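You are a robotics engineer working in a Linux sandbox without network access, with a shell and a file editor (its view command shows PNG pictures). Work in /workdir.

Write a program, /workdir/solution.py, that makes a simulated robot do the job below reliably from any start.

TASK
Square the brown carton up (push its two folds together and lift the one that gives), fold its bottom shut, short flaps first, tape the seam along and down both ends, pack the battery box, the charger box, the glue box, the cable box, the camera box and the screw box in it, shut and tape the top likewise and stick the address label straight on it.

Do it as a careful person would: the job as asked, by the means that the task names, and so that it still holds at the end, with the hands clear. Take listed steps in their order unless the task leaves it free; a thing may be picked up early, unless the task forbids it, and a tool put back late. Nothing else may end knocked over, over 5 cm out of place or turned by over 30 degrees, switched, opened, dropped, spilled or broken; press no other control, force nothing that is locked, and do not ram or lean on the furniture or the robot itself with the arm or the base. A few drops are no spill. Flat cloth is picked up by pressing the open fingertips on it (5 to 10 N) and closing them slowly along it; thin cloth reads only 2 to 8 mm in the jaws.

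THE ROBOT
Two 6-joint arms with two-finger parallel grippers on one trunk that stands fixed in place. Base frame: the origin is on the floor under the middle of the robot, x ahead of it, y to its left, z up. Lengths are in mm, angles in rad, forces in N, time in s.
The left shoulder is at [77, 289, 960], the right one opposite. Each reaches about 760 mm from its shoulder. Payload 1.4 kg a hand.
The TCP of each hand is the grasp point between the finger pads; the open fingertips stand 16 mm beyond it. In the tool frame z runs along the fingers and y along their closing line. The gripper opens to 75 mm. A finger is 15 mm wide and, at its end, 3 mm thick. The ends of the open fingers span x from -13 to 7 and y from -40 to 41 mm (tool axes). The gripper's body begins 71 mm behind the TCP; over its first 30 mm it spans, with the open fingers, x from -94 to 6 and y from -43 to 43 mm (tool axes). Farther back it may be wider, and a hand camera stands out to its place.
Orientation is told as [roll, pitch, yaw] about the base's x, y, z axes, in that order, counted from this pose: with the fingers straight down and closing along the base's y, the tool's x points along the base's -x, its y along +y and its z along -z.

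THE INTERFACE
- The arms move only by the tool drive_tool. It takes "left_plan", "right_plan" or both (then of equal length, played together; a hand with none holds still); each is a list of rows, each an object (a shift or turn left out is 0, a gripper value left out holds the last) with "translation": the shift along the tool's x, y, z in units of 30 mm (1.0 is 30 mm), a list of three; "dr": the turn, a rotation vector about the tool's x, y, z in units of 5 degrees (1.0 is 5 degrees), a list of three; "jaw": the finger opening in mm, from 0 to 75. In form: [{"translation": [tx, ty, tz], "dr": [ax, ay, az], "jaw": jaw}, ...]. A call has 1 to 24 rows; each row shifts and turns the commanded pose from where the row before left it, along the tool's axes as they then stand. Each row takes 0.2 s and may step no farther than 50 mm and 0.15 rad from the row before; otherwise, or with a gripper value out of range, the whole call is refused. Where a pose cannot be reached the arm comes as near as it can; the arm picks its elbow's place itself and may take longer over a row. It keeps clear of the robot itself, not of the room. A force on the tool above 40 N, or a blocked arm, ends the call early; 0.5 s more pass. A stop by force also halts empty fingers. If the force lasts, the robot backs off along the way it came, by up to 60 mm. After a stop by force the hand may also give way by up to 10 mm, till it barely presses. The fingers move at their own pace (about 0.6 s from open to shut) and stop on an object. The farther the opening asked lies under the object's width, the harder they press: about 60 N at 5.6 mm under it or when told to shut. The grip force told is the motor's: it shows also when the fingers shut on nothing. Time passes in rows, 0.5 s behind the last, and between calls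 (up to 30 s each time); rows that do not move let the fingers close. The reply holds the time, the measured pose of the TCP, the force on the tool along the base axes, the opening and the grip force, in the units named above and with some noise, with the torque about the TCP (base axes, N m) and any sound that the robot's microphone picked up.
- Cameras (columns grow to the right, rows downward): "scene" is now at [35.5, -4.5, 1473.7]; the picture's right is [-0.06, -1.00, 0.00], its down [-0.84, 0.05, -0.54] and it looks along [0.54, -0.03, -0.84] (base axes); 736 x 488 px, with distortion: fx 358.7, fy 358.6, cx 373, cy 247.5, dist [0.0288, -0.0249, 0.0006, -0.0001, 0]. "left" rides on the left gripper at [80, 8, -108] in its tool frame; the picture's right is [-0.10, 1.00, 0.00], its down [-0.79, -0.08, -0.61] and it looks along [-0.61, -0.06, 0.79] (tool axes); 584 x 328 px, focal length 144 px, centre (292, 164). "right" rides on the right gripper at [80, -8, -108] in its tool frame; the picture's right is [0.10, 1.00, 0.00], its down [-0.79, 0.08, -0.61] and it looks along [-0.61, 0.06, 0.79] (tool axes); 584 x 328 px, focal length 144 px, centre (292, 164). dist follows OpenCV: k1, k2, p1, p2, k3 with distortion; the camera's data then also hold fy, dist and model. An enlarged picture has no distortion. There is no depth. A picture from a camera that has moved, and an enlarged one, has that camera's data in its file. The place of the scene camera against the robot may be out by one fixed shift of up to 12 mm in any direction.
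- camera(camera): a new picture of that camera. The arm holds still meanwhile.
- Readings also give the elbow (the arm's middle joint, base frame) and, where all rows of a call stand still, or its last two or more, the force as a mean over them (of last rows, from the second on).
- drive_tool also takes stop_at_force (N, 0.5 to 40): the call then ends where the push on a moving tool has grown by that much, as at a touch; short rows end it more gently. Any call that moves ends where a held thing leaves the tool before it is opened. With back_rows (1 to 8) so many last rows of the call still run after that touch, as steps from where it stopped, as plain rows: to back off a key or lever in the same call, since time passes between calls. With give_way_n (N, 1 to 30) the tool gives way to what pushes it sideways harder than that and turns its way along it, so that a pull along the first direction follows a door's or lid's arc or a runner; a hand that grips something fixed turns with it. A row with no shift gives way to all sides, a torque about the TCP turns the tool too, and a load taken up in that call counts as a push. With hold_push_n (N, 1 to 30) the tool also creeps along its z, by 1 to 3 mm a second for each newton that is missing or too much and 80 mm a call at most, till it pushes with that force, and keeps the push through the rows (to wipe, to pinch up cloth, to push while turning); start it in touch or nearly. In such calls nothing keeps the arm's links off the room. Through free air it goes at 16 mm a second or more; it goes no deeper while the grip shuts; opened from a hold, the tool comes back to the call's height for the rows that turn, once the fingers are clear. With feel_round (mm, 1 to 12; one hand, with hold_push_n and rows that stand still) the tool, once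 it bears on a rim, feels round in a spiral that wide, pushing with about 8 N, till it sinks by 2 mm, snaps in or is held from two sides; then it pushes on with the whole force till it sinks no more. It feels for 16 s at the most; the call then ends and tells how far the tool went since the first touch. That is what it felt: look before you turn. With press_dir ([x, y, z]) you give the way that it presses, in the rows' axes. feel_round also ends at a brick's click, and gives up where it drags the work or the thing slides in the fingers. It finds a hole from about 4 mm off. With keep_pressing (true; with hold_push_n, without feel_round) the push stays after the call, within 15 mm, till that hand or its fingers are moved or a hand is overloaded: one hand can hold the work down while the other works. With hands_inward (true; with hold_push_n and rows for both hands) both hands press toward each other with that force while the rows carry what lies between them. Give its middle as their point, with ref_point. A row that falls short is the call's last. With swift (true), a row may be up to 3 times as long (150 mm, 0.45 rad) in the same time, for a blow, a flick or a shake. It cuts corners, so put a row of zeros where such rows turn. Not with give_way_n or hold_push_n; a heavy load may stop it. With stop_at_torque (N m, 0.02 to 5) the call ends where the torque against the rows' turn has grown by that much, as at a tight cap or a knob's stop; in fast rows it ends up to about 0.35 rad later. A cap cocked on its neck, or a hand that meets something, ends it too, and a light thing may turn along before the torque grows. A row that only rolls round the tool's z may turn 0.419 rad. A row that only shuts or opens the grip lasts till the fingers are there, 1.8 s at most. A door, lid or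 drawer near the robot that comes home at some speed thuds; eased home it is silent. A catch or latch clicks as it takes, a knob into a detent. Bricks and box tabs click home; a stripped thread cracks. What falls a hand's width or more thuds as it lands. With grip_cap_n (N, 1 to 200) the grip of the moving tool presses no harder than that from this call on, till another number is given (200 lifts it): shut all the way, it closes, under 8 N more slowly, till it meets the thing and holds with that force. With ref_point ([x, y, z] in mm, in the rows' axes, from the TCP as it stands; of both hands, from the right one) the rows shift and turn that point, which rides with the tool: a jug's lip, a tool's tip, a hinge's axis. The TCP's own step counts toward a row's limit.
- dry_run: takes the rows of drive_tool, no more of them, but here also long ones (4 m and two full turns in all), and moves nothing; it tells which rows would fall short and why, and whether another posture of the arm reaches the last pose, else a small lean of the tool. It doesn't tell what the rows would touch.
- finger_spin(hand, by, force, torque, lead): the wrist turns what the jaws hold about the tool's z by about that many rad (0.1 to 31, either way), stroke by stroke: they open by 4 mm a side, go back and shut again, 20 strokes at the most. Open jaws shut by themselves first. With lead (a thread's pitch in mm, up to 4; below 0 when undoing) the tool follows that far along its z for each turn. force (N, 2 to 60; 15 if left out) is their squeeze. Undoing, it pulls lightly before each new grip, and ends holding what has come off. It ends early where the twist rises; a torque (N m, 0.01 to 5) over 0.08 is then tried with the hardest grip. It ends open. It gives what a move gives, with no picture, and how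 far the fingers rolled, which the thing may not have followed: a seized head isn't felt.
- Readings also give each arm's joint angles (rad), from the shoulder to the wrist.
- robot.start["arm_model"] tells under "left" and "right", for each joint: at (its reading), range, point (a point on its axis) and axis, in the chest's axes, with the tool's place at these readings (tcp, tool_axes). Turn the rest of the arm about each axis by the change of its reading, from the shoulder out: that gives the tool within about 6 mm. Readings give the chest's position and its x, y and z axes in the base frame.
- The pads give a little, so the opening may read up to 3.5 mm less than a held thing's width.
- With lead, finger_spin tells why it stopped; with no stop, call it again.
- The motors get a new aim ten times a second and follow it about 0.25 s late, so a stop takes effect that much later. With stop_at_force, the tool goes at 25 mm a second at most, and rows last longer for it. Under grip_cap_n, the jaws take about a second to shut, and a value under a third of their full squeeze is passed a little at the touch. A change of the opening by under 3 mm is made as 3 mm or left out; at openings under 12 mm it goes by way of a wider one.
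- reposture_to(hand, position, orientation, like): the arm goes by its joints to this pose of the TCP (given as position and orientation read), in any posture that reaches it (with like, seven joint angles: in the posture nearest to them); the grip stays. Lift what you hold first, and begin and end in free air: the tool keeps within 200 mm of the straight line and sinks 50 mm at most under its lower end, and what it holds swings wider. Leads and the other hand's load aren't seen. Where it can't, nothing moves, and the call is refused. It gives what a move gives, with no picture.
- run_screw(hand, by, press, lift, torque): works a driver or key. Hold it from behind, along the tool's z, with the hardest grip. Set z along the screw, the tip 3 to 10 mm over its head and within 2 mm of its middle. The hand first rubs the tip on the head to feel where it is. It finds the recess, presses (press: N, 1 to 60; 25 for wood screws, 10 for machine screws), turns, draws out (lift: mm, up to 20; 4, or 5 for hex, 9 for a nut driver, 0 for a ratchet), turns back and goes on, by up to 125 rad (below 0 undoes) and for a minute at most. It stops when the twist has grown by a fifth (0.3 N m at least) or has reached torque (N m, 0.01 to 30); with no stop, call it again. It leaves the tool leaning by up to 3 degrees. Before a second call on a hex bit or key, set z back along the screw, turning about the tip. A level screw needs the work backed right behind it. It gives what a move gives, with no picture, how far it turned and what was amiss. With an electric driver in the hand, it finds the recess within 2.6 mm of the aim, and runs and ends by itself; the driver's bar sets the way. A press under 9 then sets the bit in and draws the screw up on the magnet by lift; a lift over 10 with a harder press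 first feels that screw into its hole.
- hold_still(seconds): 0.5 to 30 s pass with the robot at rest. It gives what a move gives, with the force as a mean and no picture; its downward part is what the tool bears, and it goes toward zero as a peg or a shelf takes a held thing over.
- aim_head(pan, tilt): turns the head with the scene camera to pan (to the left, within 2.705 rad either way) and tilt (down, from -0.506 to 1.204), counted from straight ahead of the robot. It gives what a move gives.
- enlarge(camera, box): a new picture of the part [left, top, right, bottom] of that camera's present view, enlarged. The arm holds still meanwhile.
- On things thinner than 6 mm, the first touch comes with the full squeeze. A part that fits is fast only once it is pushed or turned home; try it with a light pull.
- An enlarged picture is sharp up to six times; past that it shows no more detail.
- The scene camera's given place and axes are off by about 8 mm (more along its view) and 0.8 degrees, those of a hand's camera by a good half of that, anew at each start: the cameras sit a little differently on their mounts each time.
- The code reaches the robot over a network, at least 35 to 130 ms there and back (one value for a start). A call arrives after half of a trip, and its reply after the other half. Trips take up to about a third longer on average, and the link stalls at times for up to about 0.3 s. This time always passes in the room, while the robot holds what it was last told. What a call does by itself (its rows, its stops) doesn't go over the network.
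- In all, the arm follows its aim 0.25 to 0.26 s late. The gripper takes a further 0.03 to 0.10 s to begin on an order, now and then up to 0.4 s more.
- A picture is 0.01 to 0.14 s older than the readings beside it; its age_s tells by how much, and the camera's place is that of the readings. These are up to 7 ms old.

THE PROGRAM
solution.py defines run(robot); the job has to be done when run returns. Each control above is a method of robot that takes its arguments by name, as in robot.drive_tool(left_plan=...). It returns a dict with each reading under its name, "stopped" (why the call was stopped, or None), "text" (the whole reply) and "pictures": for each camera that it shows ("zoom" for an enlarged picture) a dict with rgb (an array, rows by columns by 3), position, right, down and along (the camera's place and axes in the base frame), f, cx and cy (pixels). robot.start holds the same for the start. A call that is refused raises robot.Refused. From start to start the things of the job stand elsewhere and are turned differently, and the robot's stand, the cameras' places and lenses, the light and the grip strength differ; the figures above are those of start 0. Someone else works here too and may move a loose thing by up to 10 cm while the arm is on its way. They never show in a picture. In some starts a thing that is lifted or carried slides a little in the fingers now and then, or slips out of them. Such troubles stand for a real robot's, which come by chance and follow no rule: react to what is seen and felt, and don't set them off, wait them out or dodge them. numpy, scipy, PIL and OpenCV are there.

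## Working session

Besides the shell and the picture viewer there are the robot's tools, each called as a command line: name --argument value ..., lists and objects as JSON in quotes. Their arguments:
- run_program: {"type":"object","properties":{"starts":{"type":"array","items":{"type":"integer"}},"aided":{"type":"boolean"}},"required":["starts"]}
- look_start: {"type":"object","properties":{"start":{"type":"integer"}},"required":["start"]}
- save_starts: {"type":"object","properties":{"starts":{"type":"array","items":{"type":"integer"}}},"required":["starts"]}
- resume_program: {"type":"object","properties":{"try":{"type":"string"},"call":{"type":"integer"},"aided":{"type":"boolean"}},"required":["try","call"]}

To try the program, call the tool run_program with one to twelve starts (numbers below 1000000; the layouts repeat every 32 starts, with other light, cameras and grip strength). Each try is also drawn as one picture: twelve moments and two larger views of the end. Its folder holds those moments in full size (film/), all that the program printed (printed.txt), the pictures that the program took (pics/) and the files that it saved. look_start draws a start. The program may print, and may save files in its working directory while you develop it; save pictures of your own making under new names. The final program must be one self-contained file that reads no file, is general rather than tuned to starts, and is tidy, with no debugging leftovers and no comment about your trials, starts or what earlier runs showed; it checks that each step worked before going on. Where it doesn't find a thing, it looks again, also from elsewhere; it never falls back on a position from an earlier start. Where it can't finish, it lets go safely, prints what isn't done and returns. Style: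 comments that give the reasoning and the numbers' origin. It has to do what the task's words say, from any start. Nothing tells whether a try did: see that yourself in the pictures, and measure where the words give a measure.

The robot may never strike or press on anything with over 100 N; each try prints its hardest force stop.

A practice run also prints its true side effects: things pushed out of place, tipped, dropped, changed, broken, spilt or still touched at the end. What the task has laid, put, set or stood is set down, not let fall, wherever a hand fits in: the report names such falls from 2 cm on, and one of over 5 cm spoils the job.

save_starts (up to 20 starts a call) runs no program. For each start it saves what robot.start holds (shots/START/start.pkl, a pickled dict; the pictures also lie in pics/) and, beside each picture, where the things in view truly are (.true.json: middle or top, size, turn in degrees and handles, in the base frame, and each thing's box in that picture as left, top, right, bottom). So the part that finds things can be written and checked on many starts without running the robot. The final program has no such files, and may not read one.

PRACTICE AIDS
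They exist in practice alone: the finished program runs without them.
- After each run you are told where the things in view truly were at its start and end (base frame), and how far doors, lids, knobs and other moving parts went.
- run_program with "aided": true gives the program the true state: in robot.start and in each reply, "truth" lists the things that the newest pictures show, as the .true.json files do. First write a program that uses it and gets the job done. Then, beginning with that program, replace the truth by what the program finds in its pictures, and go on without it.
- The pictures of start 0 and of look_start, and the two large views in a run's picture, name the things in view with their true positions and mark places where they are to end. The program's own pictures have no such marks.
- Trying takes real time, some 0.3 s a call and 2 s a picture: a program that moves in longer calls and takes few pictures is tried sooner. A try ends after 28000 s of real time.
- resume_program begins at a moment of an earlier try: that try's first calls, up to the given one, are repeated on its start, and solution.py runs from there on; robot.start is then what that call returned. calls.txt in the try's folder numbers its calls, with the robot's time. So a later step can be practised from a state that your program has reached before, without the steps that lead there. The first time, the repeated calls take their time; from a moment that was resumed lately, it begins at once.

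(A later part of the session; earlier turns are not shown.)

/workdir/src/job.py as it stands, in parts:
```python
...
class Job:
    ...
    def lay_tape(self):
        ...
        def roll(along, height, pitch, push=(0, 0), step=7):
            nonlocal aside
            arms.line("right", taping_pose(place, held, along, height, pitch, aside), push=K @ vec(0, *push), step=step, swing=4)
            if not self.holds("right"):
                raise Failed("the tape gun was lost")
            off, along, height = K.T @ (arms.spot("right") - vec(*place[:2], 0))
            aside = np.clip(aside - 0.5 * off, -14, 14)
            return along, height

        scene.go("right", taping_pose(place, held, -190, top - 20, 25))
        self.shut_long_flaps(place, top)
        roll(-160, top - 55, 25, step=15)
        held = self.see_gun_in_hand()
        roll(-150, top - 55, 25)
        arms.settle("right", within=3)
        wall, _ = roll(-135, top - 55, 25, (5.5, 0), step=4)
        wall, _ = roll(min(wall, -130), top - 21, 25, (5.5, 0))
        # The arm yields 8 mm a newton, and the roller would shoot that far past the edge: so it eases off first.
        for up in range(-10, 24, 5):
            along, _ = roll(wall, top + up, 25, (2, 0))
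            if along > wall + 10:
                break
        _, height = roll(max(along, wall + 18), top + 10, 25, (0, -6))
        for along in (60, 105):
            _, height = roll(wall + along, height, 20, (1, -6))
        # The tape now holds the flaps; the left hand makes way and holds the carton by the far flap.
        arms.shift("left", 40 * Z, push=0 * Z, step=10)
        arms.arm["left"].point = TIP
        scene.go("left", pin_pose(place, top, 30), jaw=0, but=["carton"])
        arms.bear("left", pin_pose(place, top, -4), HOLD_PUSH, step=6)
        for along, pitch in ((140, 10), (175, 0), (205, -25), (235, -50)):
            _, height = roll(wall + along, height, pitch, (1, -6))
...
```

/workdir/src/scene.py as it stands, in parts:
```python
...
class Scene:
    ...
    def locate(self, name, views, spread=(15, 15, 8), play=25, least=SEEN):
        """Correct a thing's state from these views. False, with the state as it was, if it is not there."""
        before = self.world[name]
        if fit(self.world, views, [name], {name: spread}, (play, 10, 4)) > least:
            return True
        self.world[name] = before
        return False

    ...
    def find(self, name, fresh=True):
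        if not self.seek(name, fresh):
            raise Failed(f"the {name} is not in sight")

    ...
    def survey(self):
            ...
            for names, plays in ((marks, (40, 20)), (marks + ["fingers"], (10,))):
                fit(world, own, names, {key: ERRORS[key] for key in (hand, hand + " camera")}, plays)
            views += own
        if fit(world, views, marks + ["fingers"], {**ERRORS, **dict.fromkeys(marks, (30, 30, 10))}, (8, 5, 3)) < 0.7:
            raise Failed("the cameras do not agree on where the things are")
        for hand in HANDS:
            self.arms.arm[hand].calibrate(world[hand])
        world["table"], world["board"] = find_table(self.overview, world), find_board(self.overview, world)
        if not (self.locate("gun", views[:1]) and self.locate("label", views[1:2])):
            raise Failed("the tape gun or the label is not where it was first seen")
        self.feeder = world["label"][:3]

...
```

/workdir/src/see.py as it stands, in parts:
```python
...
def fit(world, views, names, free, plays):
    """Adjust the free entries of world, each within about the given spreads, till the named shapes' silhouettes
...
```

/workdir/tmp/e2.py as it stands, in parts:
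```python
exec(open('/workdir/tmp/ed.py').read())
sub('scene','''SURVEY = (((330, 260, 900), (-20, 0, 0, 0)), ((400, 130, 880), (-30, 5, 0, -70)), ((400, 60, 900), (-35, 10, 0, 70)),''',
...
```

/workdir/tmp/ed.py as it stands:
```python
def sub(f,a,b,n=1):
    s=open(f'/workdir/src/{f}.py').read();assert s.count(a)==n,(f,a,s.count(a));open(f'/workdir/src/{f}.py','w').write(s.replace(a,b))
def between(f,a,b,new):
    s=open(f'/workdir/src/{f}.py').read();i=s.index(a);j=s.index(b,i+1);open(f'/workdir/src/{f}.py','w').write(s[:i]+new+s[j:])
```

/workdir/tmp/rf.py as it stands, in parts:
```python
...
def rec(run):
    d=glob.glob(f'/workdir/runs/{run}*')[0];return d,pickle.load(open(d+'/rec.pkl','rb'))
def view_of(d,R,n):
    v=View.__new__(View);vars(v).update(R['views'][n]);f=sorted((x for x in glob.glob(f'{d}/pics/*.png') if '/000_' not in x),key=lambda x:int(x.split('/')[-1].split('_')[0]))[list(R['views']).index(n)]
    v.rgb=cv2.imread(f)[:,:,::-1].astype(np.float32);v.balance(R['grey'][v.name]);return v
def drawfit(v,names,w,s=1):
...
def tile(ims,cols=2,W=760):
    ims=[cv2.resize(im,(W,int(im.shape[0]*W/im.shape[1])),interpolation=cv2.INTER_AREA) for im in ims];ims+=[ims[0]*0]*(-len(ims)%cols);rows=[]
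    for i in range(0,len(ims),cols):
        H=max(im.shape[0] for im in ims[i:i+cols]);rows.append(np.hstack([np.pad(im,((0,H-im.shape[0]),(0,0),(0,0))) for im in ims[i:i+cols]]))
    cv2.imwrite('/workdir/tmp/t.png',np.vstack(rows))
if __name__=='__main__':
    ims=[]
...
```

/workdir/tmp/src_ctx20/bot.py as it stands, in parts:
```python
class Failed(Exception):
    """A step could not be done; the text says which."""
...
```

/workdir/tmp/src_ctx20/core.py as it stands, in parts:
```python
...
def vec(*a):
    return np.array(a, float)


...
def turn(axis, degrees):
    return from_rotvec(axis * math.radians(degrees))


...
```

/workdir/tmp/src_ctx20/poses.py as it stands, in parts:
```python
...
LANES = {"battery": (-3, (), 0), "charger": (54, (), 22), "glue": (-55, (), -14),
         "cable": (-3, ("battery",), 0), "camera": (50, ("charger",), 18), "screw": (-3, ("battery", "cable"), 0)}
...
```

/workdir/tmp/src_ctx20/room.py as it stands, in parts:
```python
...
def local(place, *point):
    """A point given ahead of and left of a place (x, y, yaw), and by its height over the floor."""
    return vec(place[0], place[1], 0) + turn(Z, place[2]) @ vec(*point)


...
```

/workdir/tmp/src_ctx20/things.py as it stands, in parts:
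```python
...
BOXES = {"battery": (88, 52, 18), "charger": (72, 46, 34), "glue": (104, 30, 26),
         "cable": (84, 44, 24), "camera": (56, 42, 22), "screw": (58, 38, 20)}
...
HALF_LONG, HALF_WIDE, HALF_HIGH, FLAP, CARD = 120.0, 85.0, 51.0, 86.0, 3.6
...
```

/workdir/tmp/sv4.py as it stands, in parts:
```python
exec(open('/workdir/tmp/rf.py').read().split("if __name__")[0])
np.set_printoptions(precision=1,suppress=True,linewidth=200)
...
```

```bash
cd /workdir && cat > tmp/e3.py <<'E'
exec(open('/workdir/tmp/ed.py').read())
sub('scene','''        if not (self.locate("gun", views[:1]) and self.locate("label", views[1:2])):
            raise Failed("the tape gun or the label is not where it was first seen")
''','''        for name in ("gun", "label"):
            self.find(name)
''')
sub('job','''            aside = np.clip(aside - 0.5 * off, -14, 14)
            return along, height
''','''            aside = np.clip(aside - 0.5 * off, -14, 14)
            # Going on from here would shove the carton across the table.
            if abs(along) < HALF_LONG - 20 and height < top - 8:
                raise Failed("the roller has left the top of the carton")
            return along, height
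''')
sub('job','''        # The arm yields 8 mm a newton, and the roller would shoot that far past the edge: so it eases off first.
        for up in range(-10, 24, 5):
            along, _ = roll(wall, top + up, 25, (2, 0))
            if along > wall + 10:
                break
        _, height = roll(max(along, wall + 18), top + 10, 25, (0, -6))
''','''        for ahead in (18, 24, 30):
            # The arm yields 8 mm a newton, and the roller would shoot that far past the edge: so it eases off first.
            for up in range(-10, 24, 5):
                along, _ = roll(wall, top + up, 25, (2, 0))
                if along > wall + 10:
                    break
            _, height = roll(max(along, wall + ahead), top + 10, 25, (0.7, -6))
            if height > top:
                break
        else:
            raise Failed("the roller slips back off the carton's edge")
''')
E
python3 tmp/e3.py; sed -n 667,765p runs/119_start1030/log.txt | cut -c1-170 | grep -v 'FIT \(battery\|charger\|glue\|cable\|camera\|screw\)' | head -75; grep PLAN runs/119_start1030/log.txt
```

```text
[496  889] ===== fold the top flaps
[497  895] m24 l:[218 540 982] lag[-67   2   2] P[0 0 0] w0 
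[498  896] m3 l:[150 542 981] lag[2 0 3] P[0 0 0] w0 
[499  896] FIT carton 0.99 [499] [398.2 -46.9  -0.3  87.9  90.   90.   90.   90.   -1.2   0.    0.6   1.8   3. ] | true 
[499  896] > fold_short_flaps
[500  902]  m23 l:[397  94 942] lag[1 0 3] P[0 0 0] w0 
[501  907]  m22 r:[ 395 -186  941] lag[ 1 -1  4] P[0 0 0] w0 
[502  907]  FIT carton 0.90 [502] [398.2 -46.9  -0.2  87.9  90.   90.   90.   90.   -1.2   0.    0.6   1.8   3. ] | true 
[503  908]  m3 l:[398  93 910] lag[0 0 0] P[0 0 0] w0 r:[ 395 -186  908] lag[ 1 -1  2] P[0 0 0] w0 
[504  909]  m1 r:[ 395 -187  909] lag[1 0 1] P[0 0 0] w0 
[505  910]  m3 l:[400  73 911] lag[-3  6 -1] P[ 0 -2  0] w0 r:[ 394 -169  909] lag[ 2 -3  1] P[0 2 0] w0 
[506  911]  m3 l:[399  56 905] lag[-2 -3  2] P[ 0 -3 -1] w0 r:[ 396 -151  906] lag[0 3 2] P[ 0  3 -1] w0 
[507  912]  m3 l:[396  44 891] lag[  2 -11   6] P[ 0 -3 -2] w0 r:[ 397 -129  896] lag[-1  3  0] P[ 0  3 -2] w0 
[508  913]  m2 l:[396  41 890] lag[ 1 -9  6] P[ 0 -4 -1] w0 r:[ 398 -128  896] lag[-1  1  1] P[ 0  3 -2] w0 
[509  914]  m2 l:[398  36 892] lag[ 0 -3  5] P[ 0 -5  0] w0 r:[ 397 -128  895] lag[-1  2  2] P[ 0  3 -2] w0 
[510  916]  m3 l:[399  16 877] lag[-1  1  2] P[ 0 -5 -2] w0 r:[ 397 -112  877] lag[-1  1  2] P[ 0  2 -3] w0 
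[511  917]  m3 l:[398   6 858] lag[-1  2 -1] P[ 0 -4 -3] w0 r:[ 397 -102  857] lag[0 1 0] P[ 0  1 -4] w0 
[512  918]  m3 l:[398   4 832] lag[-1  3  1] P[ 0 -2 -4] w0 r:[ 396 -100  831] lag[0 0 2] P[ 0  0 -4] w0 
[513  919]  m3 l:[395   8 812] lag[ 2 11  2] P[ 0 -1 -4] w0 r:[ 397 -108  814] lag[-1 -5  0] P[ 0 -1 -3] w0 
[514  920]  m3 l:[405  22 812] lag[ -8  14 -10] P[ 0  3 -3] w0 r:[ 394 -134  802] lag[2 4 0] P[ 0 -3 -2] w0 
[515  922]  m2 l:[406  21 812] lag[ -9  15 -10] P[ 0  3 -3] w0 r:[ 395 -132  801] lag[2 3 1] P[ 0 -3 -2] w0 
[516  922]  m2 l:[406  21 812] lag[ -9  15 -10] P[ 0  3 -3] w0 r:[ 395 -132  801] lag[1 2 1] P[ 0 -2 -1] w0 
[517  924]  m2 l:[416  28 816] lag[-19  21 -19] P[ 0  4 -1] w0 r:[ 398 -139  800] lag[-1 -4 -3] P[ 0 -2  0] w0 
[518  924]  m2 l:[415  28 815] lag[-18  22 -18] P[ 0  3 -2] w0 r:[ 397 -143  798] lag[-1  0 -1] P[ 0 -3 -1] w0 
[519  925]  m2 l:[415  28 815] lag[-18  22 -18] P[ 0  3 -3] w0 r:[ 397 -143  798] lag[-1  0 -1] P[ 0 -3 -1] w0 
[519  925]  EXC fold_short_flaps Failed('a flap does not give')
[519  925] > back_off
[520  927]  m4 l:[422  16 821] lag[-7 11 -7] P[0 0 0] w0 r:[ 399 -137  800] lag[-2 -6 -2] P[0 0 0] w0 
[522  930]  m15 l:[408 -16 890] lag[0 0 0] P[0 0 0] w0 
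[522  930]  EXC back_off Failed('a move was cut short (row 8 (row 8: the arm would meet the other arm; short by 5.0 mm and 0.0 rad))')
[523  936] m24 l:[170 540 985] lag[-18   3  -1] P[0 0 0] w0 
[524  936] m2 l:[146 540 987] lag[ 5  3 -3] P[0 0 0] w0 
[525  942] m22 r:[ 152 -543  985] lag[ 0  0 -1] P[0 0 0] w0 
[526  942] FIT carton 0.18 [526] [406.9 -50.3   1.   86.   90.   90.   90.   90.   -1.2   0.    0.6   1.6   3. ] | true 
[528  943] FIT carton 0.96 [528] [ 407.4 -118.1    0.9   87.7   90.    90.    90.    90.    -0.2    0.8   21.1    1.8    3. ] | true 
[529  943] FIT carton 0.96 [529] [ 408.3 -119.5    1.    88.1   90.    90.    90.    90.     9.5    0.6   26.6    1.6    3. ] | true 
[529  943] > carry
[529  943]  > keep_room
[530  948]  m21 l:[406  42 817] lag[ 0  1 -6] P[0 0 0] w0 
[531  952]  m14 r:[ 413 -283  809] lag[-2  0  1] P[0 0 0] w0 
[533  952]  FIT carton 0.46 [532, 533] [ 407.2 -120.2    1.7   91.6   90.    90.    90.    90.     9.5    0.6   26.6    1.6    3. ] | true 
[534  952]  FIT carton 0.96 [534] [ 408.3 -119.3    1.    88.1   90.    90.    90.    90.     9.5    0.6   26.6    1.6    3. ] | true 
[535  953]  m1 l:[408  19 817] lag[-2  2 -7] P[0 0 0] w0 r:[ 411 -259  808] lag[ 0 -1  3] P[0 0 0] w0 
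[536  954]  m1 l:[407  21 811] lag[-1 -1 -1] P[0 0 0] w0 r:[ 413 -261  812] lag[-2  2 -2] P[0 0 0] w0 
[537  954]  m1 r:[ 407 -259  808] lag[4 0 2] P[0 0 0] w0 
[538  955]  m3 l:[406   7 812] lag[ 1 -1 -1] P[0 0 0] w0 r:[ 409 -247  810] lag[1 2 1] P[0 0 0] w0 
[539  957]  m4 l:[404  -1 816] lag[ 2  5 -5] P[ 0 -8  0] w0 r:[ 407 -242  810] lag[4 0 0] P[0 8 0] w0 
[540  960]  m15 l:[398  75 814] lag[ 2 -2 -3] P[0 0 0] w0 r:[ 397 -175  810] lag[3 2 1] P[0 0 0] w0 
[541  962]  m5 l:[398 113 816] lag[ 2  0 -5] P[0 0 0] w0 r:[ 399 -213  810] lag[1 0 1] P[0 0 0] w0 
[542  966] m18 l:[147 540 986] lag[ 5  2 -2] P[0 0 0] w0 
[543  970] m15 r:[ 153 -543  985] lag[-1  0 -1] P[0 0 0] w0 
[544  970] FIT carton 0.98 [544] [399.5 -46.1  -1.4  87.9  90.   90.   90.   90.   18.4   1.3  32.9   1.8   3. ] | true 
[544  970] > fold_short_flaps
[545  975]  m22 l:[399  91 951] lag[ 4  2 -5] P[0 0 0] w0 
[546  980]  m22 r:[ 396 -185  943] lag[0 0 3] P[0 0 0] w0 
[547  980]  FIT carton 0.94 [547] [399.4 -46.1  -1.4  87.9  90.   90.   90.   90.   18.4   1.3  32.9   1.8   3. ] | true 
[548  981]  m3 l:[400  90 919] lag[ 2  3 -9] P[0 0 0] w0 r:[ 396 -186  911] lag[0 0 0] P[0 0 0] w0 
[549  982]  m1 l:[401  92 909] lag[2 1 2] P[0 0 0] w0 
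[550  983]  m3 l:[409  71 916] lag[-6  7 -5] P[ 0 -2  0] w0 r:[ 397 -165  910] lag[-1 -5  0] P[0 2 0] w0 
[551  984]  m3 l:[407  42 914] lag[-5 12 -6] P[ 0 -3 -1] w0 r:[ 397 -136  908] lag[ -1 -10  -1] P[ 0  3 -1] w0 
[552  986]  m3 l:[401  39 892] lag[ 0 -6  4] P[ 0  0 -2] w0 r:[ 395 -125  894] lag[ 2 -1  2] P[ 0  1 -1] w0 
[553  987]  m3 l:[396  25 869] lag[ 5 -8 10] P[ 0  0 -2] w0 r:[ 396 -110  877] lag[2 1 2] P[ 0  0 -1] w0 
[554  988]  m2 l:[397  20 872] lag[ 3 -2  8] P[ 0 -1 -1] w0 r:[ 395 -111  876] lag[2 1 3] P[ 0  0 -1] w0 
[555  989]  m3 l:[401   8 856] lag[0 0 1] P[ 0 -1 -1] w0 r:[ 393 -105  853] lag[5 4 5] P[ 0  0 -1] w0 
[556  990]  m3 l:[401   7 835] lag[ 0  0 -1] P[ 0 -1 -1] w0 r:[ 393 -104  831] lag[5 4 3] P[ 0  0 -1] w0 
[557  991]  m3 l:[403  15 820] lag[-2  5 -6] P[ 0  0 -2] w0 r:[ 394 -113  813] lag[4 1 1] P[ 0 -1 -1] w0 
[558  992]  m2 l:[402  20 817] lag[-2 -1 -3] P[ 0  1 -3] w0 r:[ 394 -113  813] lag[4 1 1] P[ 0 -1 -1] w0 
[559  994]  m3 l:[409  27 813] lag[ -8  10 -11] P[ 0  2 -3] w0 r:[ 400 -125  805] lag[-3 -4 -3] P[ 0 -1  0] w0 
[560  994]  m2 l:[409  26 812] lag[ -8  10 -10] P[ 0  3 -3] w0 r:[ 399 -127  804] lag[-2 -2 -2] P[ 0 -2 -1] w0 
[561  996]  m2 l:[409  26 812] lag[ -8  10 -10] P[ 0  3 -3] w0 r:[ 397 -129  802] lag[0 0 0] P[ 0 -2 -1] w0 
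[562  996]  m2 l:[417  34 815] lag[-15  17 -18] P[ 0  3 -2] w0 r:[ 398 -140  799] lag[-2 -3 -2] P[ 0 -2 -1] w0 
[563  998]  m2 l:[417  32 815] lag[-15  18 -18] P[ 0  3 -3] w0 r:[ 398 -141  798] lag[-1 -1 -1] P[ 0 -3 -1] w0 
[564  998]  m2 l:[417  31 815] lag[-15  19 -17] P[ 0  2 -4] w0 r:[ 398 -142  798] lag[-2  0 -1] P[ 0 -3 -1] w0 
[566 1006]  m14 l:[400  24 893] lag[ 1  1 -5] P[0 0 0] w0 r:[ 397 -118  886] lag[0 1 2] P[0 0 0] w0 
[567 1008]  m5 l:[402  53 970] lag[ 0  2 -7] P[0 0 0] w0 r:[ 396 -148  961] lag[1 1 3] P[0 0 0] w0 
[ 42   78] PLAN [400. -50.   0.] [410. -85.  44.] [400. -50.   0.] [485. -80.   0.] table [ 240. -808.  860.  521.] board [ 732.  -161.5   -0.8]
```

```bash
cd /workdir && grep -n '^BOXES' -A3 src/things.py; sed -n 569,593p runs/119_start1030/log.txt | cut -c1-150; cat > tmp/sv5.py <<'E'
exec(open('/workdir/tmp/rf.py').read().split("if __name__")[0])
ims=[]
for a in sys.argv[1:]:
    run,ns=a.split(':'); d,R=rec(run)
    for n in ns.split(','):
        k=min(R['views'],key=lambda k:abs(k-int(n))); im=np.ascontiguousarray(view_of(d,R,k).rgb[:,:,::-1].astype(np.uint8)); cv2.putText(im,str(k),(5,20),0,0.7,(0,255,255),2); ims.append(im)
tile(ims,2 if len(ims)<5 else 3,640 if len(ims)<5 else 500)
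E
python3 -W ignore tmp/sv5.py 119_start1030:428,499,529,570
```

```text
7:BOXES = {"battery": (88, 52, 18), "charger": (72, 46, 34), "glue": (104, 30, 26),
8-         "cable": (84, 44, 24), "camera": (56, 42, 22), "screw": (58, 38, 20)}
9-# The carton: half its inner length and width, half a wall's height, flap length and card thickness.
10-HALF_LONG, HALF_WIDE, HALF_HIGH, FLAP, CARD = 120.0, 85.0, 51.0, 86.0, 3.6
[406  741] ===== pack the glue box
[406  741] > pack glue
[407  746]  m24 l:[220 541 984] lag[-69   1   0] P[0 0 0] w0 
[408  747]  m3 l:[151 542 983] lag[0 1 1] P[0 0 0] w0 
[409  747]  FIT carton 0.99 [409] [395.6 -46.4  -0.6  87.9  90.   90.   90.   90.    1.5   0.    0.4   2.1   3. ] | true 
[409  747]  > take glue
[410  750]   m10 l:[329 316 807] lag[ 0  0 -1] P[0 0 0] w54 
[411  750]   FIT glue 0.99 [411] [314.4 307.   31.6] | true None
[412  751]   m2 l:[330 317 780] lag[ 0  0 -1] P[0 0 0] w54 
[413  753]   m4 l:[330 316 750] lag[0 0 1] P[0 0 0] w54 
[414  754]   m1 l:[329 317 750] lag[0 0 1] P[0 0 0] w29 
[415  755]   m1 l:[329 317 750] lag[0 0 1] P[0 0 0] w29 
[416  756]   m5 l:[329 317 804] lag[ 0 -1  2] P[0 0 0] w29 
[417  762]  m24 l:[406  70 980] lag[ -11 -129   -9] P[0 0 0] w29 
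[418  765]  m11 l:[397 -58 968] lag[-2  0  3] P[0 0 0] w29 
[419  765]  FIT carton 0.95 [419] [395.5 -46.5  -0.6  87.9  90.   90.   90.   90.    1.5   0.    0.4   2.1   3. ] | true 
[420  766]  m1 l:[398 -60 970] lag[-2  1  2] P[0 0 0] w29 
[421  766]  m1 l:[396 -58 967] lag[-1 -1  4] P[0 0 0] w29 
[422  770]  m12 l:[359 -64 804] lag[-5  1 -1] P[0 0 0] w29 
[423  771]  m4 l:[346 -62 773] lag[-3 -2 -2] P[0 0 0] w29 
[424  772]  m3 l:[344 -60 762] lag[-1 -3 -4] P[0 0 0] w29 
[425  773]  m1 l:[342 -61 762] lag[ 1 -3 -3] P[0 0 0] w41 
[426  775]  m6 l:[356 -60 801] lag[-3 -2  2] P[0 0 0] w42 
[427  777]  m9 l:[396 -58 969] lag[-1 -1  2] P[0 0 0] w42 
[428  777] ===== pack the cable box
```

View /workdir/tmp/t.png

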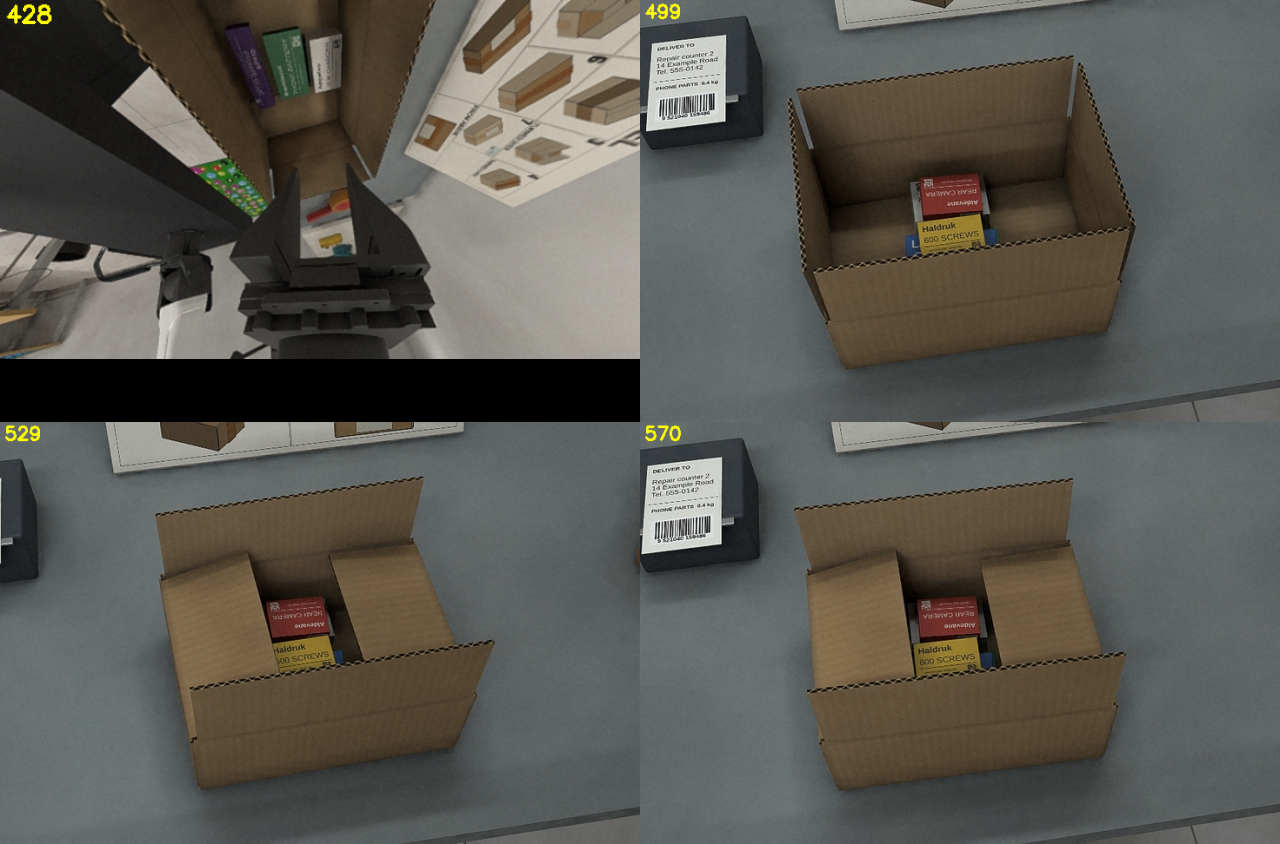

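```bash
cd /workdir; for s in 1028 1030 1031 1044 1047; do grep -A22 '> pack cable' runs/119_start$s/log.txt | grep -v FIT | tail -9 | sed -n 3,6p | cut -c1-70 | tr '\n' ' '; grep -A22 '> pack cable' runs/119_start$s/log.txt | grep 'FIT carton' | head -1 | cut -c28-60; done
```

```text
[532  938]  m3 l:[399 -69 975] lag[ 0  2 -3] P[0 0 0] w42  [534  939]  m1 l:[400 -70 972] lag[-1  3 -1] P[0 0 0] w42  [535  940]  m1 l:[397 -62 972] lag[ 2 -4 -1] P[0 0 0] w42  [536  943]  m11 l:[394 -69 809] lag[ 3 -2  5] P[0 0 0] w42   [521] [398.2 -54.6   3.   92.   
[443  808]  m3 l:[398 -63 783] lag[-3 -1  0] P[0 0 0] w43  [444  809]  m3 l:[397 -62 774] lag[-2 -2 -3] P[0 0 0] w43  [445  810]  m1 l:[397 -63 772] lag[-2 -1 -1] P[0 0 0] w55  [446  812]  m6 l:[394 -58 804] lag[ 2 -5  9] P[0 0 0] w55   [431] [398.2 -46.8  -0.3  87.9  
[487  861]   m5 l:[463 436 801] lag[ 1 -2  3] P[0 0 0] w42  [488  866]  m24 l:[ 393   13 1018] lag[ 18 -47 -46] P[0 0 0] w42  [489  868]  m5 l:[409 -36 972] lag[ 1  2 -1] P[0 0 0] w42  [491  871]  m11 l:[406 -35 807] lag[ 2 -3  6] P[0 0 0] w42   [476] [410.2 -21.9   0.5  91.6  
[568 1053]  m24 l:[396 -68 974] lag[ 2  4 -2] P[0 0 0] w42  [570 1054]  m1 l:[399 -68 973] lag[-1  4 -1] P[0 0 0] w42  [571 1054]  m1 l:[398 -63 966] lag[ 0 -1  6] P[0 0 0] w42  [572 1057]  m11 l:[396 -66 811] lag[ 0 -2  3] P[0 0 0] w42   [557] [397.7 -52.1   1.7  91.1  
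[469  858]  m1 l:[395 -60 969] lag[0 1 3] P[0 0 0] w42  [470  860]  m11 l:[392 -66 811] lag[1 1 3] P[0 0 0] w42  [471  861]  m3 l:[392 -68 781] lag[0 2 4] P[0 0 0] w42  [472  862]  m3 l:[391 -66 776] lag[ 2  0 -3] P[0 0 0] w42   [457] [395.  -47.8   1.   90.3  
```

```bash
cd /workdir && sed -n 24,72p src/things.py | grep -A12 'def box_shape'; cat > tmp/packstat.py <<'E'
exec(open('/workdir/tmp/rf.py').read().split("if __name__")[0])
import copy,re
np.set_printoptions(precision=1,suppress=True,linewidth=200)
_so=shape_of
def shape_of(name,*s):
    sh=_so(name,*s)
    if name in BOXES:
        h=2*CARD+sum(BOXES[o][2] for o in LANES[name][1]); return [(m,p+h*Z) for m,p in sh]
    return sh
ims=[];ALL=[]
for run in [x.split('/')[-2] for p in sys.argv[1:] for x in sorted(glob.glob(f'/workdir/runs/{p}*/rec.pkl'))]:
    d,R=rec(run); st={n:k for k,n,_ in R['states']}; out=run[:3]+run[9:].rjust(5); row=[]
    if 'fold the top flaps' not in st: continue
    for name,nxt in (('battery','pack the charger box'),('charger','pack the glue box'),('cable','pack the camera box'),('camera','pack the screw box'),('screw','fold the top flaps')):
        if nxt not in st: break
        f=[f for f in R['fits'] if f[0]>st[nxt] and f[3]==['carton']][0]; w=copy.deepcopy(f[7]); c=w['carton']
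        try: V=view_of(d,R,f[2][0])
        except Exception: break
        w[name]=vec(*local(c,LANES[name][0],0,0)[:2],c[2]+90)
        s=fit(w,[V],[name],{name:(6,15,3)},(12,8,4)); o=turn(Z,c[2]).T@vec(*(w[name]-c[:3])[:2],0)
        out+=f' | {name[:3]} {s:.1f} {o[0]-LANES[name][0]:3.0f} {o[1]:5.1f}'; row.append(o[1])
        if name=='cable': ims.append(drawfit(V,[name,'carton'],w,1))
    print(out); ALL+=[row]*(len(row)==5)
print(np.mean(ALL,0),np.std(ALL,0)); tile(ims[-6:],3,500)
E
python3 -W ignore tmp/packstat.py 104 105 111 112 119
```

```text
def box_shape(name, state):
    """The white box shows against the table by its bright top alone, the others by their colour."""
    (length, width, height), material = BOXES[name], material_of(name)
    foot = height if material == "white" else 0
    part = block((-length / 2, -width / 2, foot), (length / 2, width / 2, height))
    return [(material, p) for p in placed([part], on_table(state, TABLE))]


def label_shape(state):
    """The state is x, y, yaw and height."""
    half = vec(*LABEL, 0) / 2
    return [("white", p) for p in placed([block(-half, half)], on_table(state, state[3]))]

104    0 | bat 0.4  -2  -0.0 | cha 1.0  -2  -1.4 | cab 0.5  -4   2.4 | cam 0.6   6  -1.1 | scr 0.8   7   2.4
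104   11 | bat 0.3  -5  -1.6 | cha 1.0  -4   0.4 | cab 0.5  -5  -2.7 | cam 0.9   2  -1.3 | scr 0.3   2  -6.7
104   13 | bat 0.4  -5  -2.0 | cha 1.0  -8   5.9 | cab 0.5  -2   1.7 | cam 0.7   1   0.9 | scr 0.5   3  -1.2
104   15 | bat 0.4  -3   0.7 | cha 1.0  -1   4.9 | cab 0.5  -2   0.2 | cam 1.0  -7   3.7 | scr 0.4  -5   1.0
104   25 | bat 0.4  -4   1.0 | cha 1.0  -3   0.4 | cab 0.5  -1  -0.8 | cam 0.7   3   1.8 | scr 0.5   9   2.3
104   26 | bat 0.4  -3   2.4 | cha 1.0  -2   2.4 | cab 0.5  -2   0.4 | cam 0.6   2   6.0 | scr 0.8   2   8.5
104    3 | bat 0.5  -4   0.2 | cha 1.0  -7   0.0 | cab 0.6  -8   8.0 | cam 0.9  -3   2.1 | scr 0.7   1   0.7
105   17 | bat 0.4  -2   1.4 | cha 1.0  -4   1.3 | cab 0.5  -1  -0.8 | cam 0.6   2  -0.6 | scr 0.5  -2   1.3
105   19 | bat 0.4  -7   0.5 | cha 1.0  -7  -0.5 | cab 0.5  -2   0.8 | cam 0.6   7  -5.4 | scr 0.5  -1  -0.2
105   20 | bat 0.4  -4   2.2 | cha 1.0  -2  -0.6 | cab 0.5   2  -4.3 | cam 0.9   2  -0.1 | scr 0.5   2   0.6
105   28 | bat 0.5   0  -2.7 | cha 1.0  -3   1.7 | cab 0.5  -2   4.0 | cam 0.9   3   6.1 | scr 0.6   7   0.4
105   30 | bat 0.4  -3   0.7 | cha 1.0  -3  -0.5 | cab 0.5  -2  -2.2 | cam 0.9  -6  -3.1 | scr 0.7   6  -0.5
105    4 | bat 0.3  -7   1.8 | cha 1.0  -8   3.4 | cab 0.5  -3   3.4 | cam 0.4 -16   0.5 | scr 0.6   7  -1.0
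105    7 | bat 0.3  -4   7.5 | cha 1.0   1   8.8 | cab 0.5  -2   3.8 | cam 0.5   6   4.3 | scr 0.5  -2   6.6
111    1 | bat 0.5  -4  -1.1 | cha 1.0  -4  -1.4 | cab 0.5  -2   0.7 | cam 0.8   4  -4.8 | scr 0.5  -2   1.7
111   12 | bat 0.5  -4  -1.1 | cha 1.0  -4  -1.4 | cab 0.5  -2   0.7 | cam 0.8   4  -4.8 | scr 0.5  -2   1.7
111   46 | bat 0.4  -4   2.8 | cha 1.0  -8   0.1 | cab 0.6  -2  -0.6 | cam 0.4   5  -4.1 | scr 0.9  -1   2.5
111    5 | bat 0.4  -5  -1.7 | cha 1.0  -8   5.5 | cab 0.5  -2  -2.3 | cam 0.4   5  -0.8 | scr 0.7   5  -1.4
111   50 | bat 0.5  -8   4.2 | cha 1.0  -9   2.4 | cab 0.5   9   0.6 | cam 0.6  -2  -1.9 | scr 0.7  -0   0.0
111    6 | bat 0.3  -4  -1.8 | cha 1.0  -5   0.6 | cab 0.5  -4  -0.1 | cam 0.5   3   1.6 | scr 0.5   9   3.5
111    8 | bat 0.5  -4   1.8 | cha 1.0  -4   3.6 | cab 0.5  -6   3.0 | cam 0.5   3  -1.4 | scr 0.4   0   3.6
111    9 | bat 0.4  -3   0.8 | cha 1.0  -3  -0.3 | cab 0.5  -1   3.4 | cam 0.5   7   2.8 | scr 0.5   0   0.0
112 1024 | bat 0.4  -2   1.3 | cha 1.0   1   1.1 | cab 0.5  -3   2.8 | cam 0.5   3   4.5 | scr 0.4  -3   0.5
112 1025 | bat 0.4  -0   1.4 | cha 1.0   1   1.2 | cab 0.5  -3   0.5 | cam 0.5   7  -4.5 | scr 0.5   0   0.7
112 1026 | bat 0.4  -8  -0.7 | cha 1.0  -6   2.5 | cab 0.5  -2  -4.6 | cam 0.6   6  -1.6 | scr 0.5   8  -3.4
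112 1027 | bat 0.4  -5   3.3 | cha 1.0  -7   5.2 | cab 0.5  -3   1.6 | cam 0.9   1   2.3 | scr 0.8   1  -1.4
112 1035 | bat 0.3  -2  -1.0 | cha 1.0  -3  -1.0 | cab 0.5  -3   2.1 | cam 0.8   5  -0.3 | scr 0.4   5   1.0
112 1037 | bat 0.5  -4   2.1 | cha 1.0  -3   1.2 | cab 0.5  -2   5.4 | cam 1.0   4   6.5 | scr 0.6   6   0.4
119 1028 | bat 0.4  -4   2.6 | cha 1.0  -6   1.5 | cab 0.4  -6   5.3 | cam 1.0  -3   1.7 | scr 0.5  -1  -1.0
119 1030 | bat 0.4  -2  -0.4 | cha 1.0  -1  -0.7 | cab 0.5   1   3.0 | cam 0.6   4  -1.3 | scr 0.4  -1   4.4
119 1031 | bat 0.4  -1  -0.2 | cha 1.0  -3   1.9 | cab 0.5  -3   4.6 | cam 0.5   4  -1.0 | scr 0.5  -2   3.5
119 1044 | bat 0.4  -5  -0.1 | cha 1.0  -3   1.6 | cab 0.5  -2   1.4 | cam 0.6   8  -6.4 | scr 0.5   0  -2.5
119 1047 | bat 0.4  -3   1.6 | cha 1.0  -4   2.3 | cab 0.5  -3   1.4 | cam 0.9   1   2.5 | scr 0.4   1 -10.1
[0.8 1.6 1.3 0.1 0.6] [2.  2.4 2.7 3.4 3.3]
```

```bash
cd /workdir && sed -i "s/out+=f' | {name\[:3\]} {s:.1f} {o\[0\]-LANES\[name\]\[0\]:3.0f} {o\[1\]:5.1f}'; row.append(o\[1\])/o[1]+=HALF_WIDE*cos(c[3]); out+=f' | {name[:3]} {o[1]:5.1f} {wrap(w[name][2]-c[2]-90,180):3.0f}'; row.append(o[1])/; s/    print(out); ALL/    L=open(d+'\/log.txt').read().split('===== fold the top flaps')[1].split('> crease')[0]; z=[min(map(int,re.findall(h+r':\\\\[ *-?\\\\d+ +-?\\\\d+ +(\\\\d+)',L))) for h in 'lr']; print(out,f'walls {c[3]:.1f}',z); ALL/" tmp/packstat.py; python3 -W ignore tmp/packstat.py 104 105 111 112 119
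```

```text
104    0 | bat   3.5  -0 | cha   2.2  -0 | cab   6.0  -1 | cam   2.4   1 | scr   6.0   1 walls 87.6 [798, 800]
104   11 | bat  -0.9   1 | cha   1.2   1 | cab  -2.0   0 | cam  -0.6  -0 | scr  -6.0   0 walls 89.5 [796, 800]
104   13 | bat  -4.2  -0 | cha   3.7  -1 | cab  -0.5  -0 | cam  -1.4  -0 | scr  -3.4   0 walls 91.5 [797, 799]
104   15 | bat  -0.5   0 | cha   3.7  -2 | cab  -1.1  -1 | cam   2.4  -1 | scr  -0.2  -0 walls 90.8 [797, 798]
104   25 | bat   1.4   1 | cha   0.8   1 | cab  -0.4  -1 | cam   2.2  -0 | scr   2.7   0 walls 89.8 [798, 798]
104   26 | bat   3.6  -0 | cha   3.6  -1 | cab   1.6  -1 | cam   7.2  -0 | scr   9.7  -0 walls 89.2 [795, 798]
104    3 | bat  -0.6  -0 | cha  -0.8  -1 | cab   7.1  -0 | cam   1.1   0 | scr  -0.2   0 walls 90.6 [794, 801]
105   17 | bat   0.3  -1 | cha   0.2  -0 | cab  -1.8  -1 | cam  -1.6   1 | scr   0.3  -0 walls 90.7 [805, 799]
105   19 | bat   3.3  -1 | cha   2.2   1 | cab   3.6   0 | cam  -2.6   1 | scr   2.8   1 walls 88.0 [796, 799]
105   20 | bat   5.0  -1 | cha   2.2   2 | cab  -1.5   1 | cam   2.7   2 | scr   3.4   0 walls 88.1 [796, 796]
105   28 | bat  -4.7  -0 | cha  -0.3  -2 | cab   2.1  -0 | cam   4.3   1 | scr  -1.5  -0 walls 91.3 [796, 798]
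105   30 | bat   0.8   0 | cha  -0.5  -0 | cab  -2.2  -1 | cam  -3.1   1 | scr  -0.4   0 walls 90.0 [795, 801]
105    4 | bat  -0.9  -0 | cha   0.6  -1 | cab   0.7  -1 | cam  -2.3   1 | scr  -3.6   0 walls 91.8 [797, 795]
105    7 | bat   8.4  -1 | cha   9.6  -1 | cab   4.6  -1 | cam   5.0   0 | scr   7.4   0 walls 89.5 [798, 800]
111    1 | bat   2.3   0 | cha   2.1  -1 | cab   4.1  -0 | cam  -1.4   1 | scr   5.2   1 walls 87.6 [798, 801]
111   12 | bat   2.3   0 | cha   2.1  -1 | cab   4.1  -0 | cam  -1.4   1 | scr   5.2   1 walls 87.6 [798, 801]
111   46 | bat   1.5  -0 | cha  -1.3  -2 | cab  -2.0   0 | cam  -5.4   1 | scr   1.2   0 walls 90.9 [797, 799]
111    5 | bat  -2.4  -1 | cha   4.8  -1 | cab  -3.0   0 | cam  -1.5   0 | scr  -2.1   1 walls 90.5 [802, 798]
111   50 | bat   3.2  -0 | cha   1.4  -1 | cab  -0.3   0 | cam  -2.8  -0 | scr  -1.0   0 walls 90.7 [796, 799]
111    6 | bat  -2.3   1 | cha   0.0  -1 | cab  -0.6  -0 | cam   1.0   1 | scr   2.9  -1 walls 90.4 [800, 799]
111    8 | bat   3.6  -1 | cha   5.6   0 | cab   4.9  -0 | cam   0.4   0 | scr   5.5   0 walls 88.7 [797, 801]
111    9 | bat   0.5   0 | cha  -0.7  -1 | cab   3.2   0 | cam   2.6   1 | scr  -0.2   0 walls 90.1 [795, 803]
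112 1024 | bat  -0.6  -0 | cha  -0.9   1 | cab   0.8  -0 | cam   2.5  -1 | scr  -1.5   0 walls 91.3 [798, 805]
112 1025 | bat   3.9  -0 | cha   3.8  -0 | cab   3.1  -0 | cam  -1.9  -0 | scr   3.3   0 walls 88.3 [795, 797]
112 1026 | bat  -0.4   0 | cha   3.0  -2 | cab  -4.1  -0 | cam  -1.3   0 | scr  -3.0   1 walls 89.7 [796, 799]
112 1027 | bat   5.1  -0 | cha   7.0  -1 | cab   3.5  -0 | cam   4.2  -0 | scr   0.5   0 walls 88.7 [795, 797]
112 1035 | bat   1.9   0 | cha   1.8  -1 | cab   4.9   0 | cam   2.4   1 | scr   3.8   0 walls 88.1 [794, 800]
112 1037 | bat   2.9  -0 | cha   1.9  -0 | cab   6.1  -0 | cam   7.3   0 | scr   1.1   0 walls 89.5 [794, 799]
119 1028 | bat  -0.4  -0 | cha  -1.4   2 | cab   2.4   0 | cam  -1.3  -1 | scr  -3.9   0 walls 92.0 [800, 799]
119 1030 | bat   2.8  -0 | cha   2.4  -1 | cab   6.1  -0 | cam   1.9   0 | scr   7.5   0 walls 87.9 [811, 798]
119 1031 | bat  -2.6   0 | cha  -0.5  -0 | cab   2.1   0 | cam  -3.6   0 | scr   1.0   1 walls 91.7 [796, 797]
119 1044 | bat  -1.7   0 | cha   0.1  -0 | cab  -0.2  -1 | cam  -8.0  -1 | scr  -4.1   0 walls 91.1 [799, 798]
119 1047 | bat   1.1   0 | cha   1.9   0 | cab   0.9   0 | cam   2.1   1 | scr -10.5   0 walls 90.3 [797, 801]
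[1.1 1.9 1.6 0.3 0.8] [2.8 2.4 3.  3.3 4.2]
```

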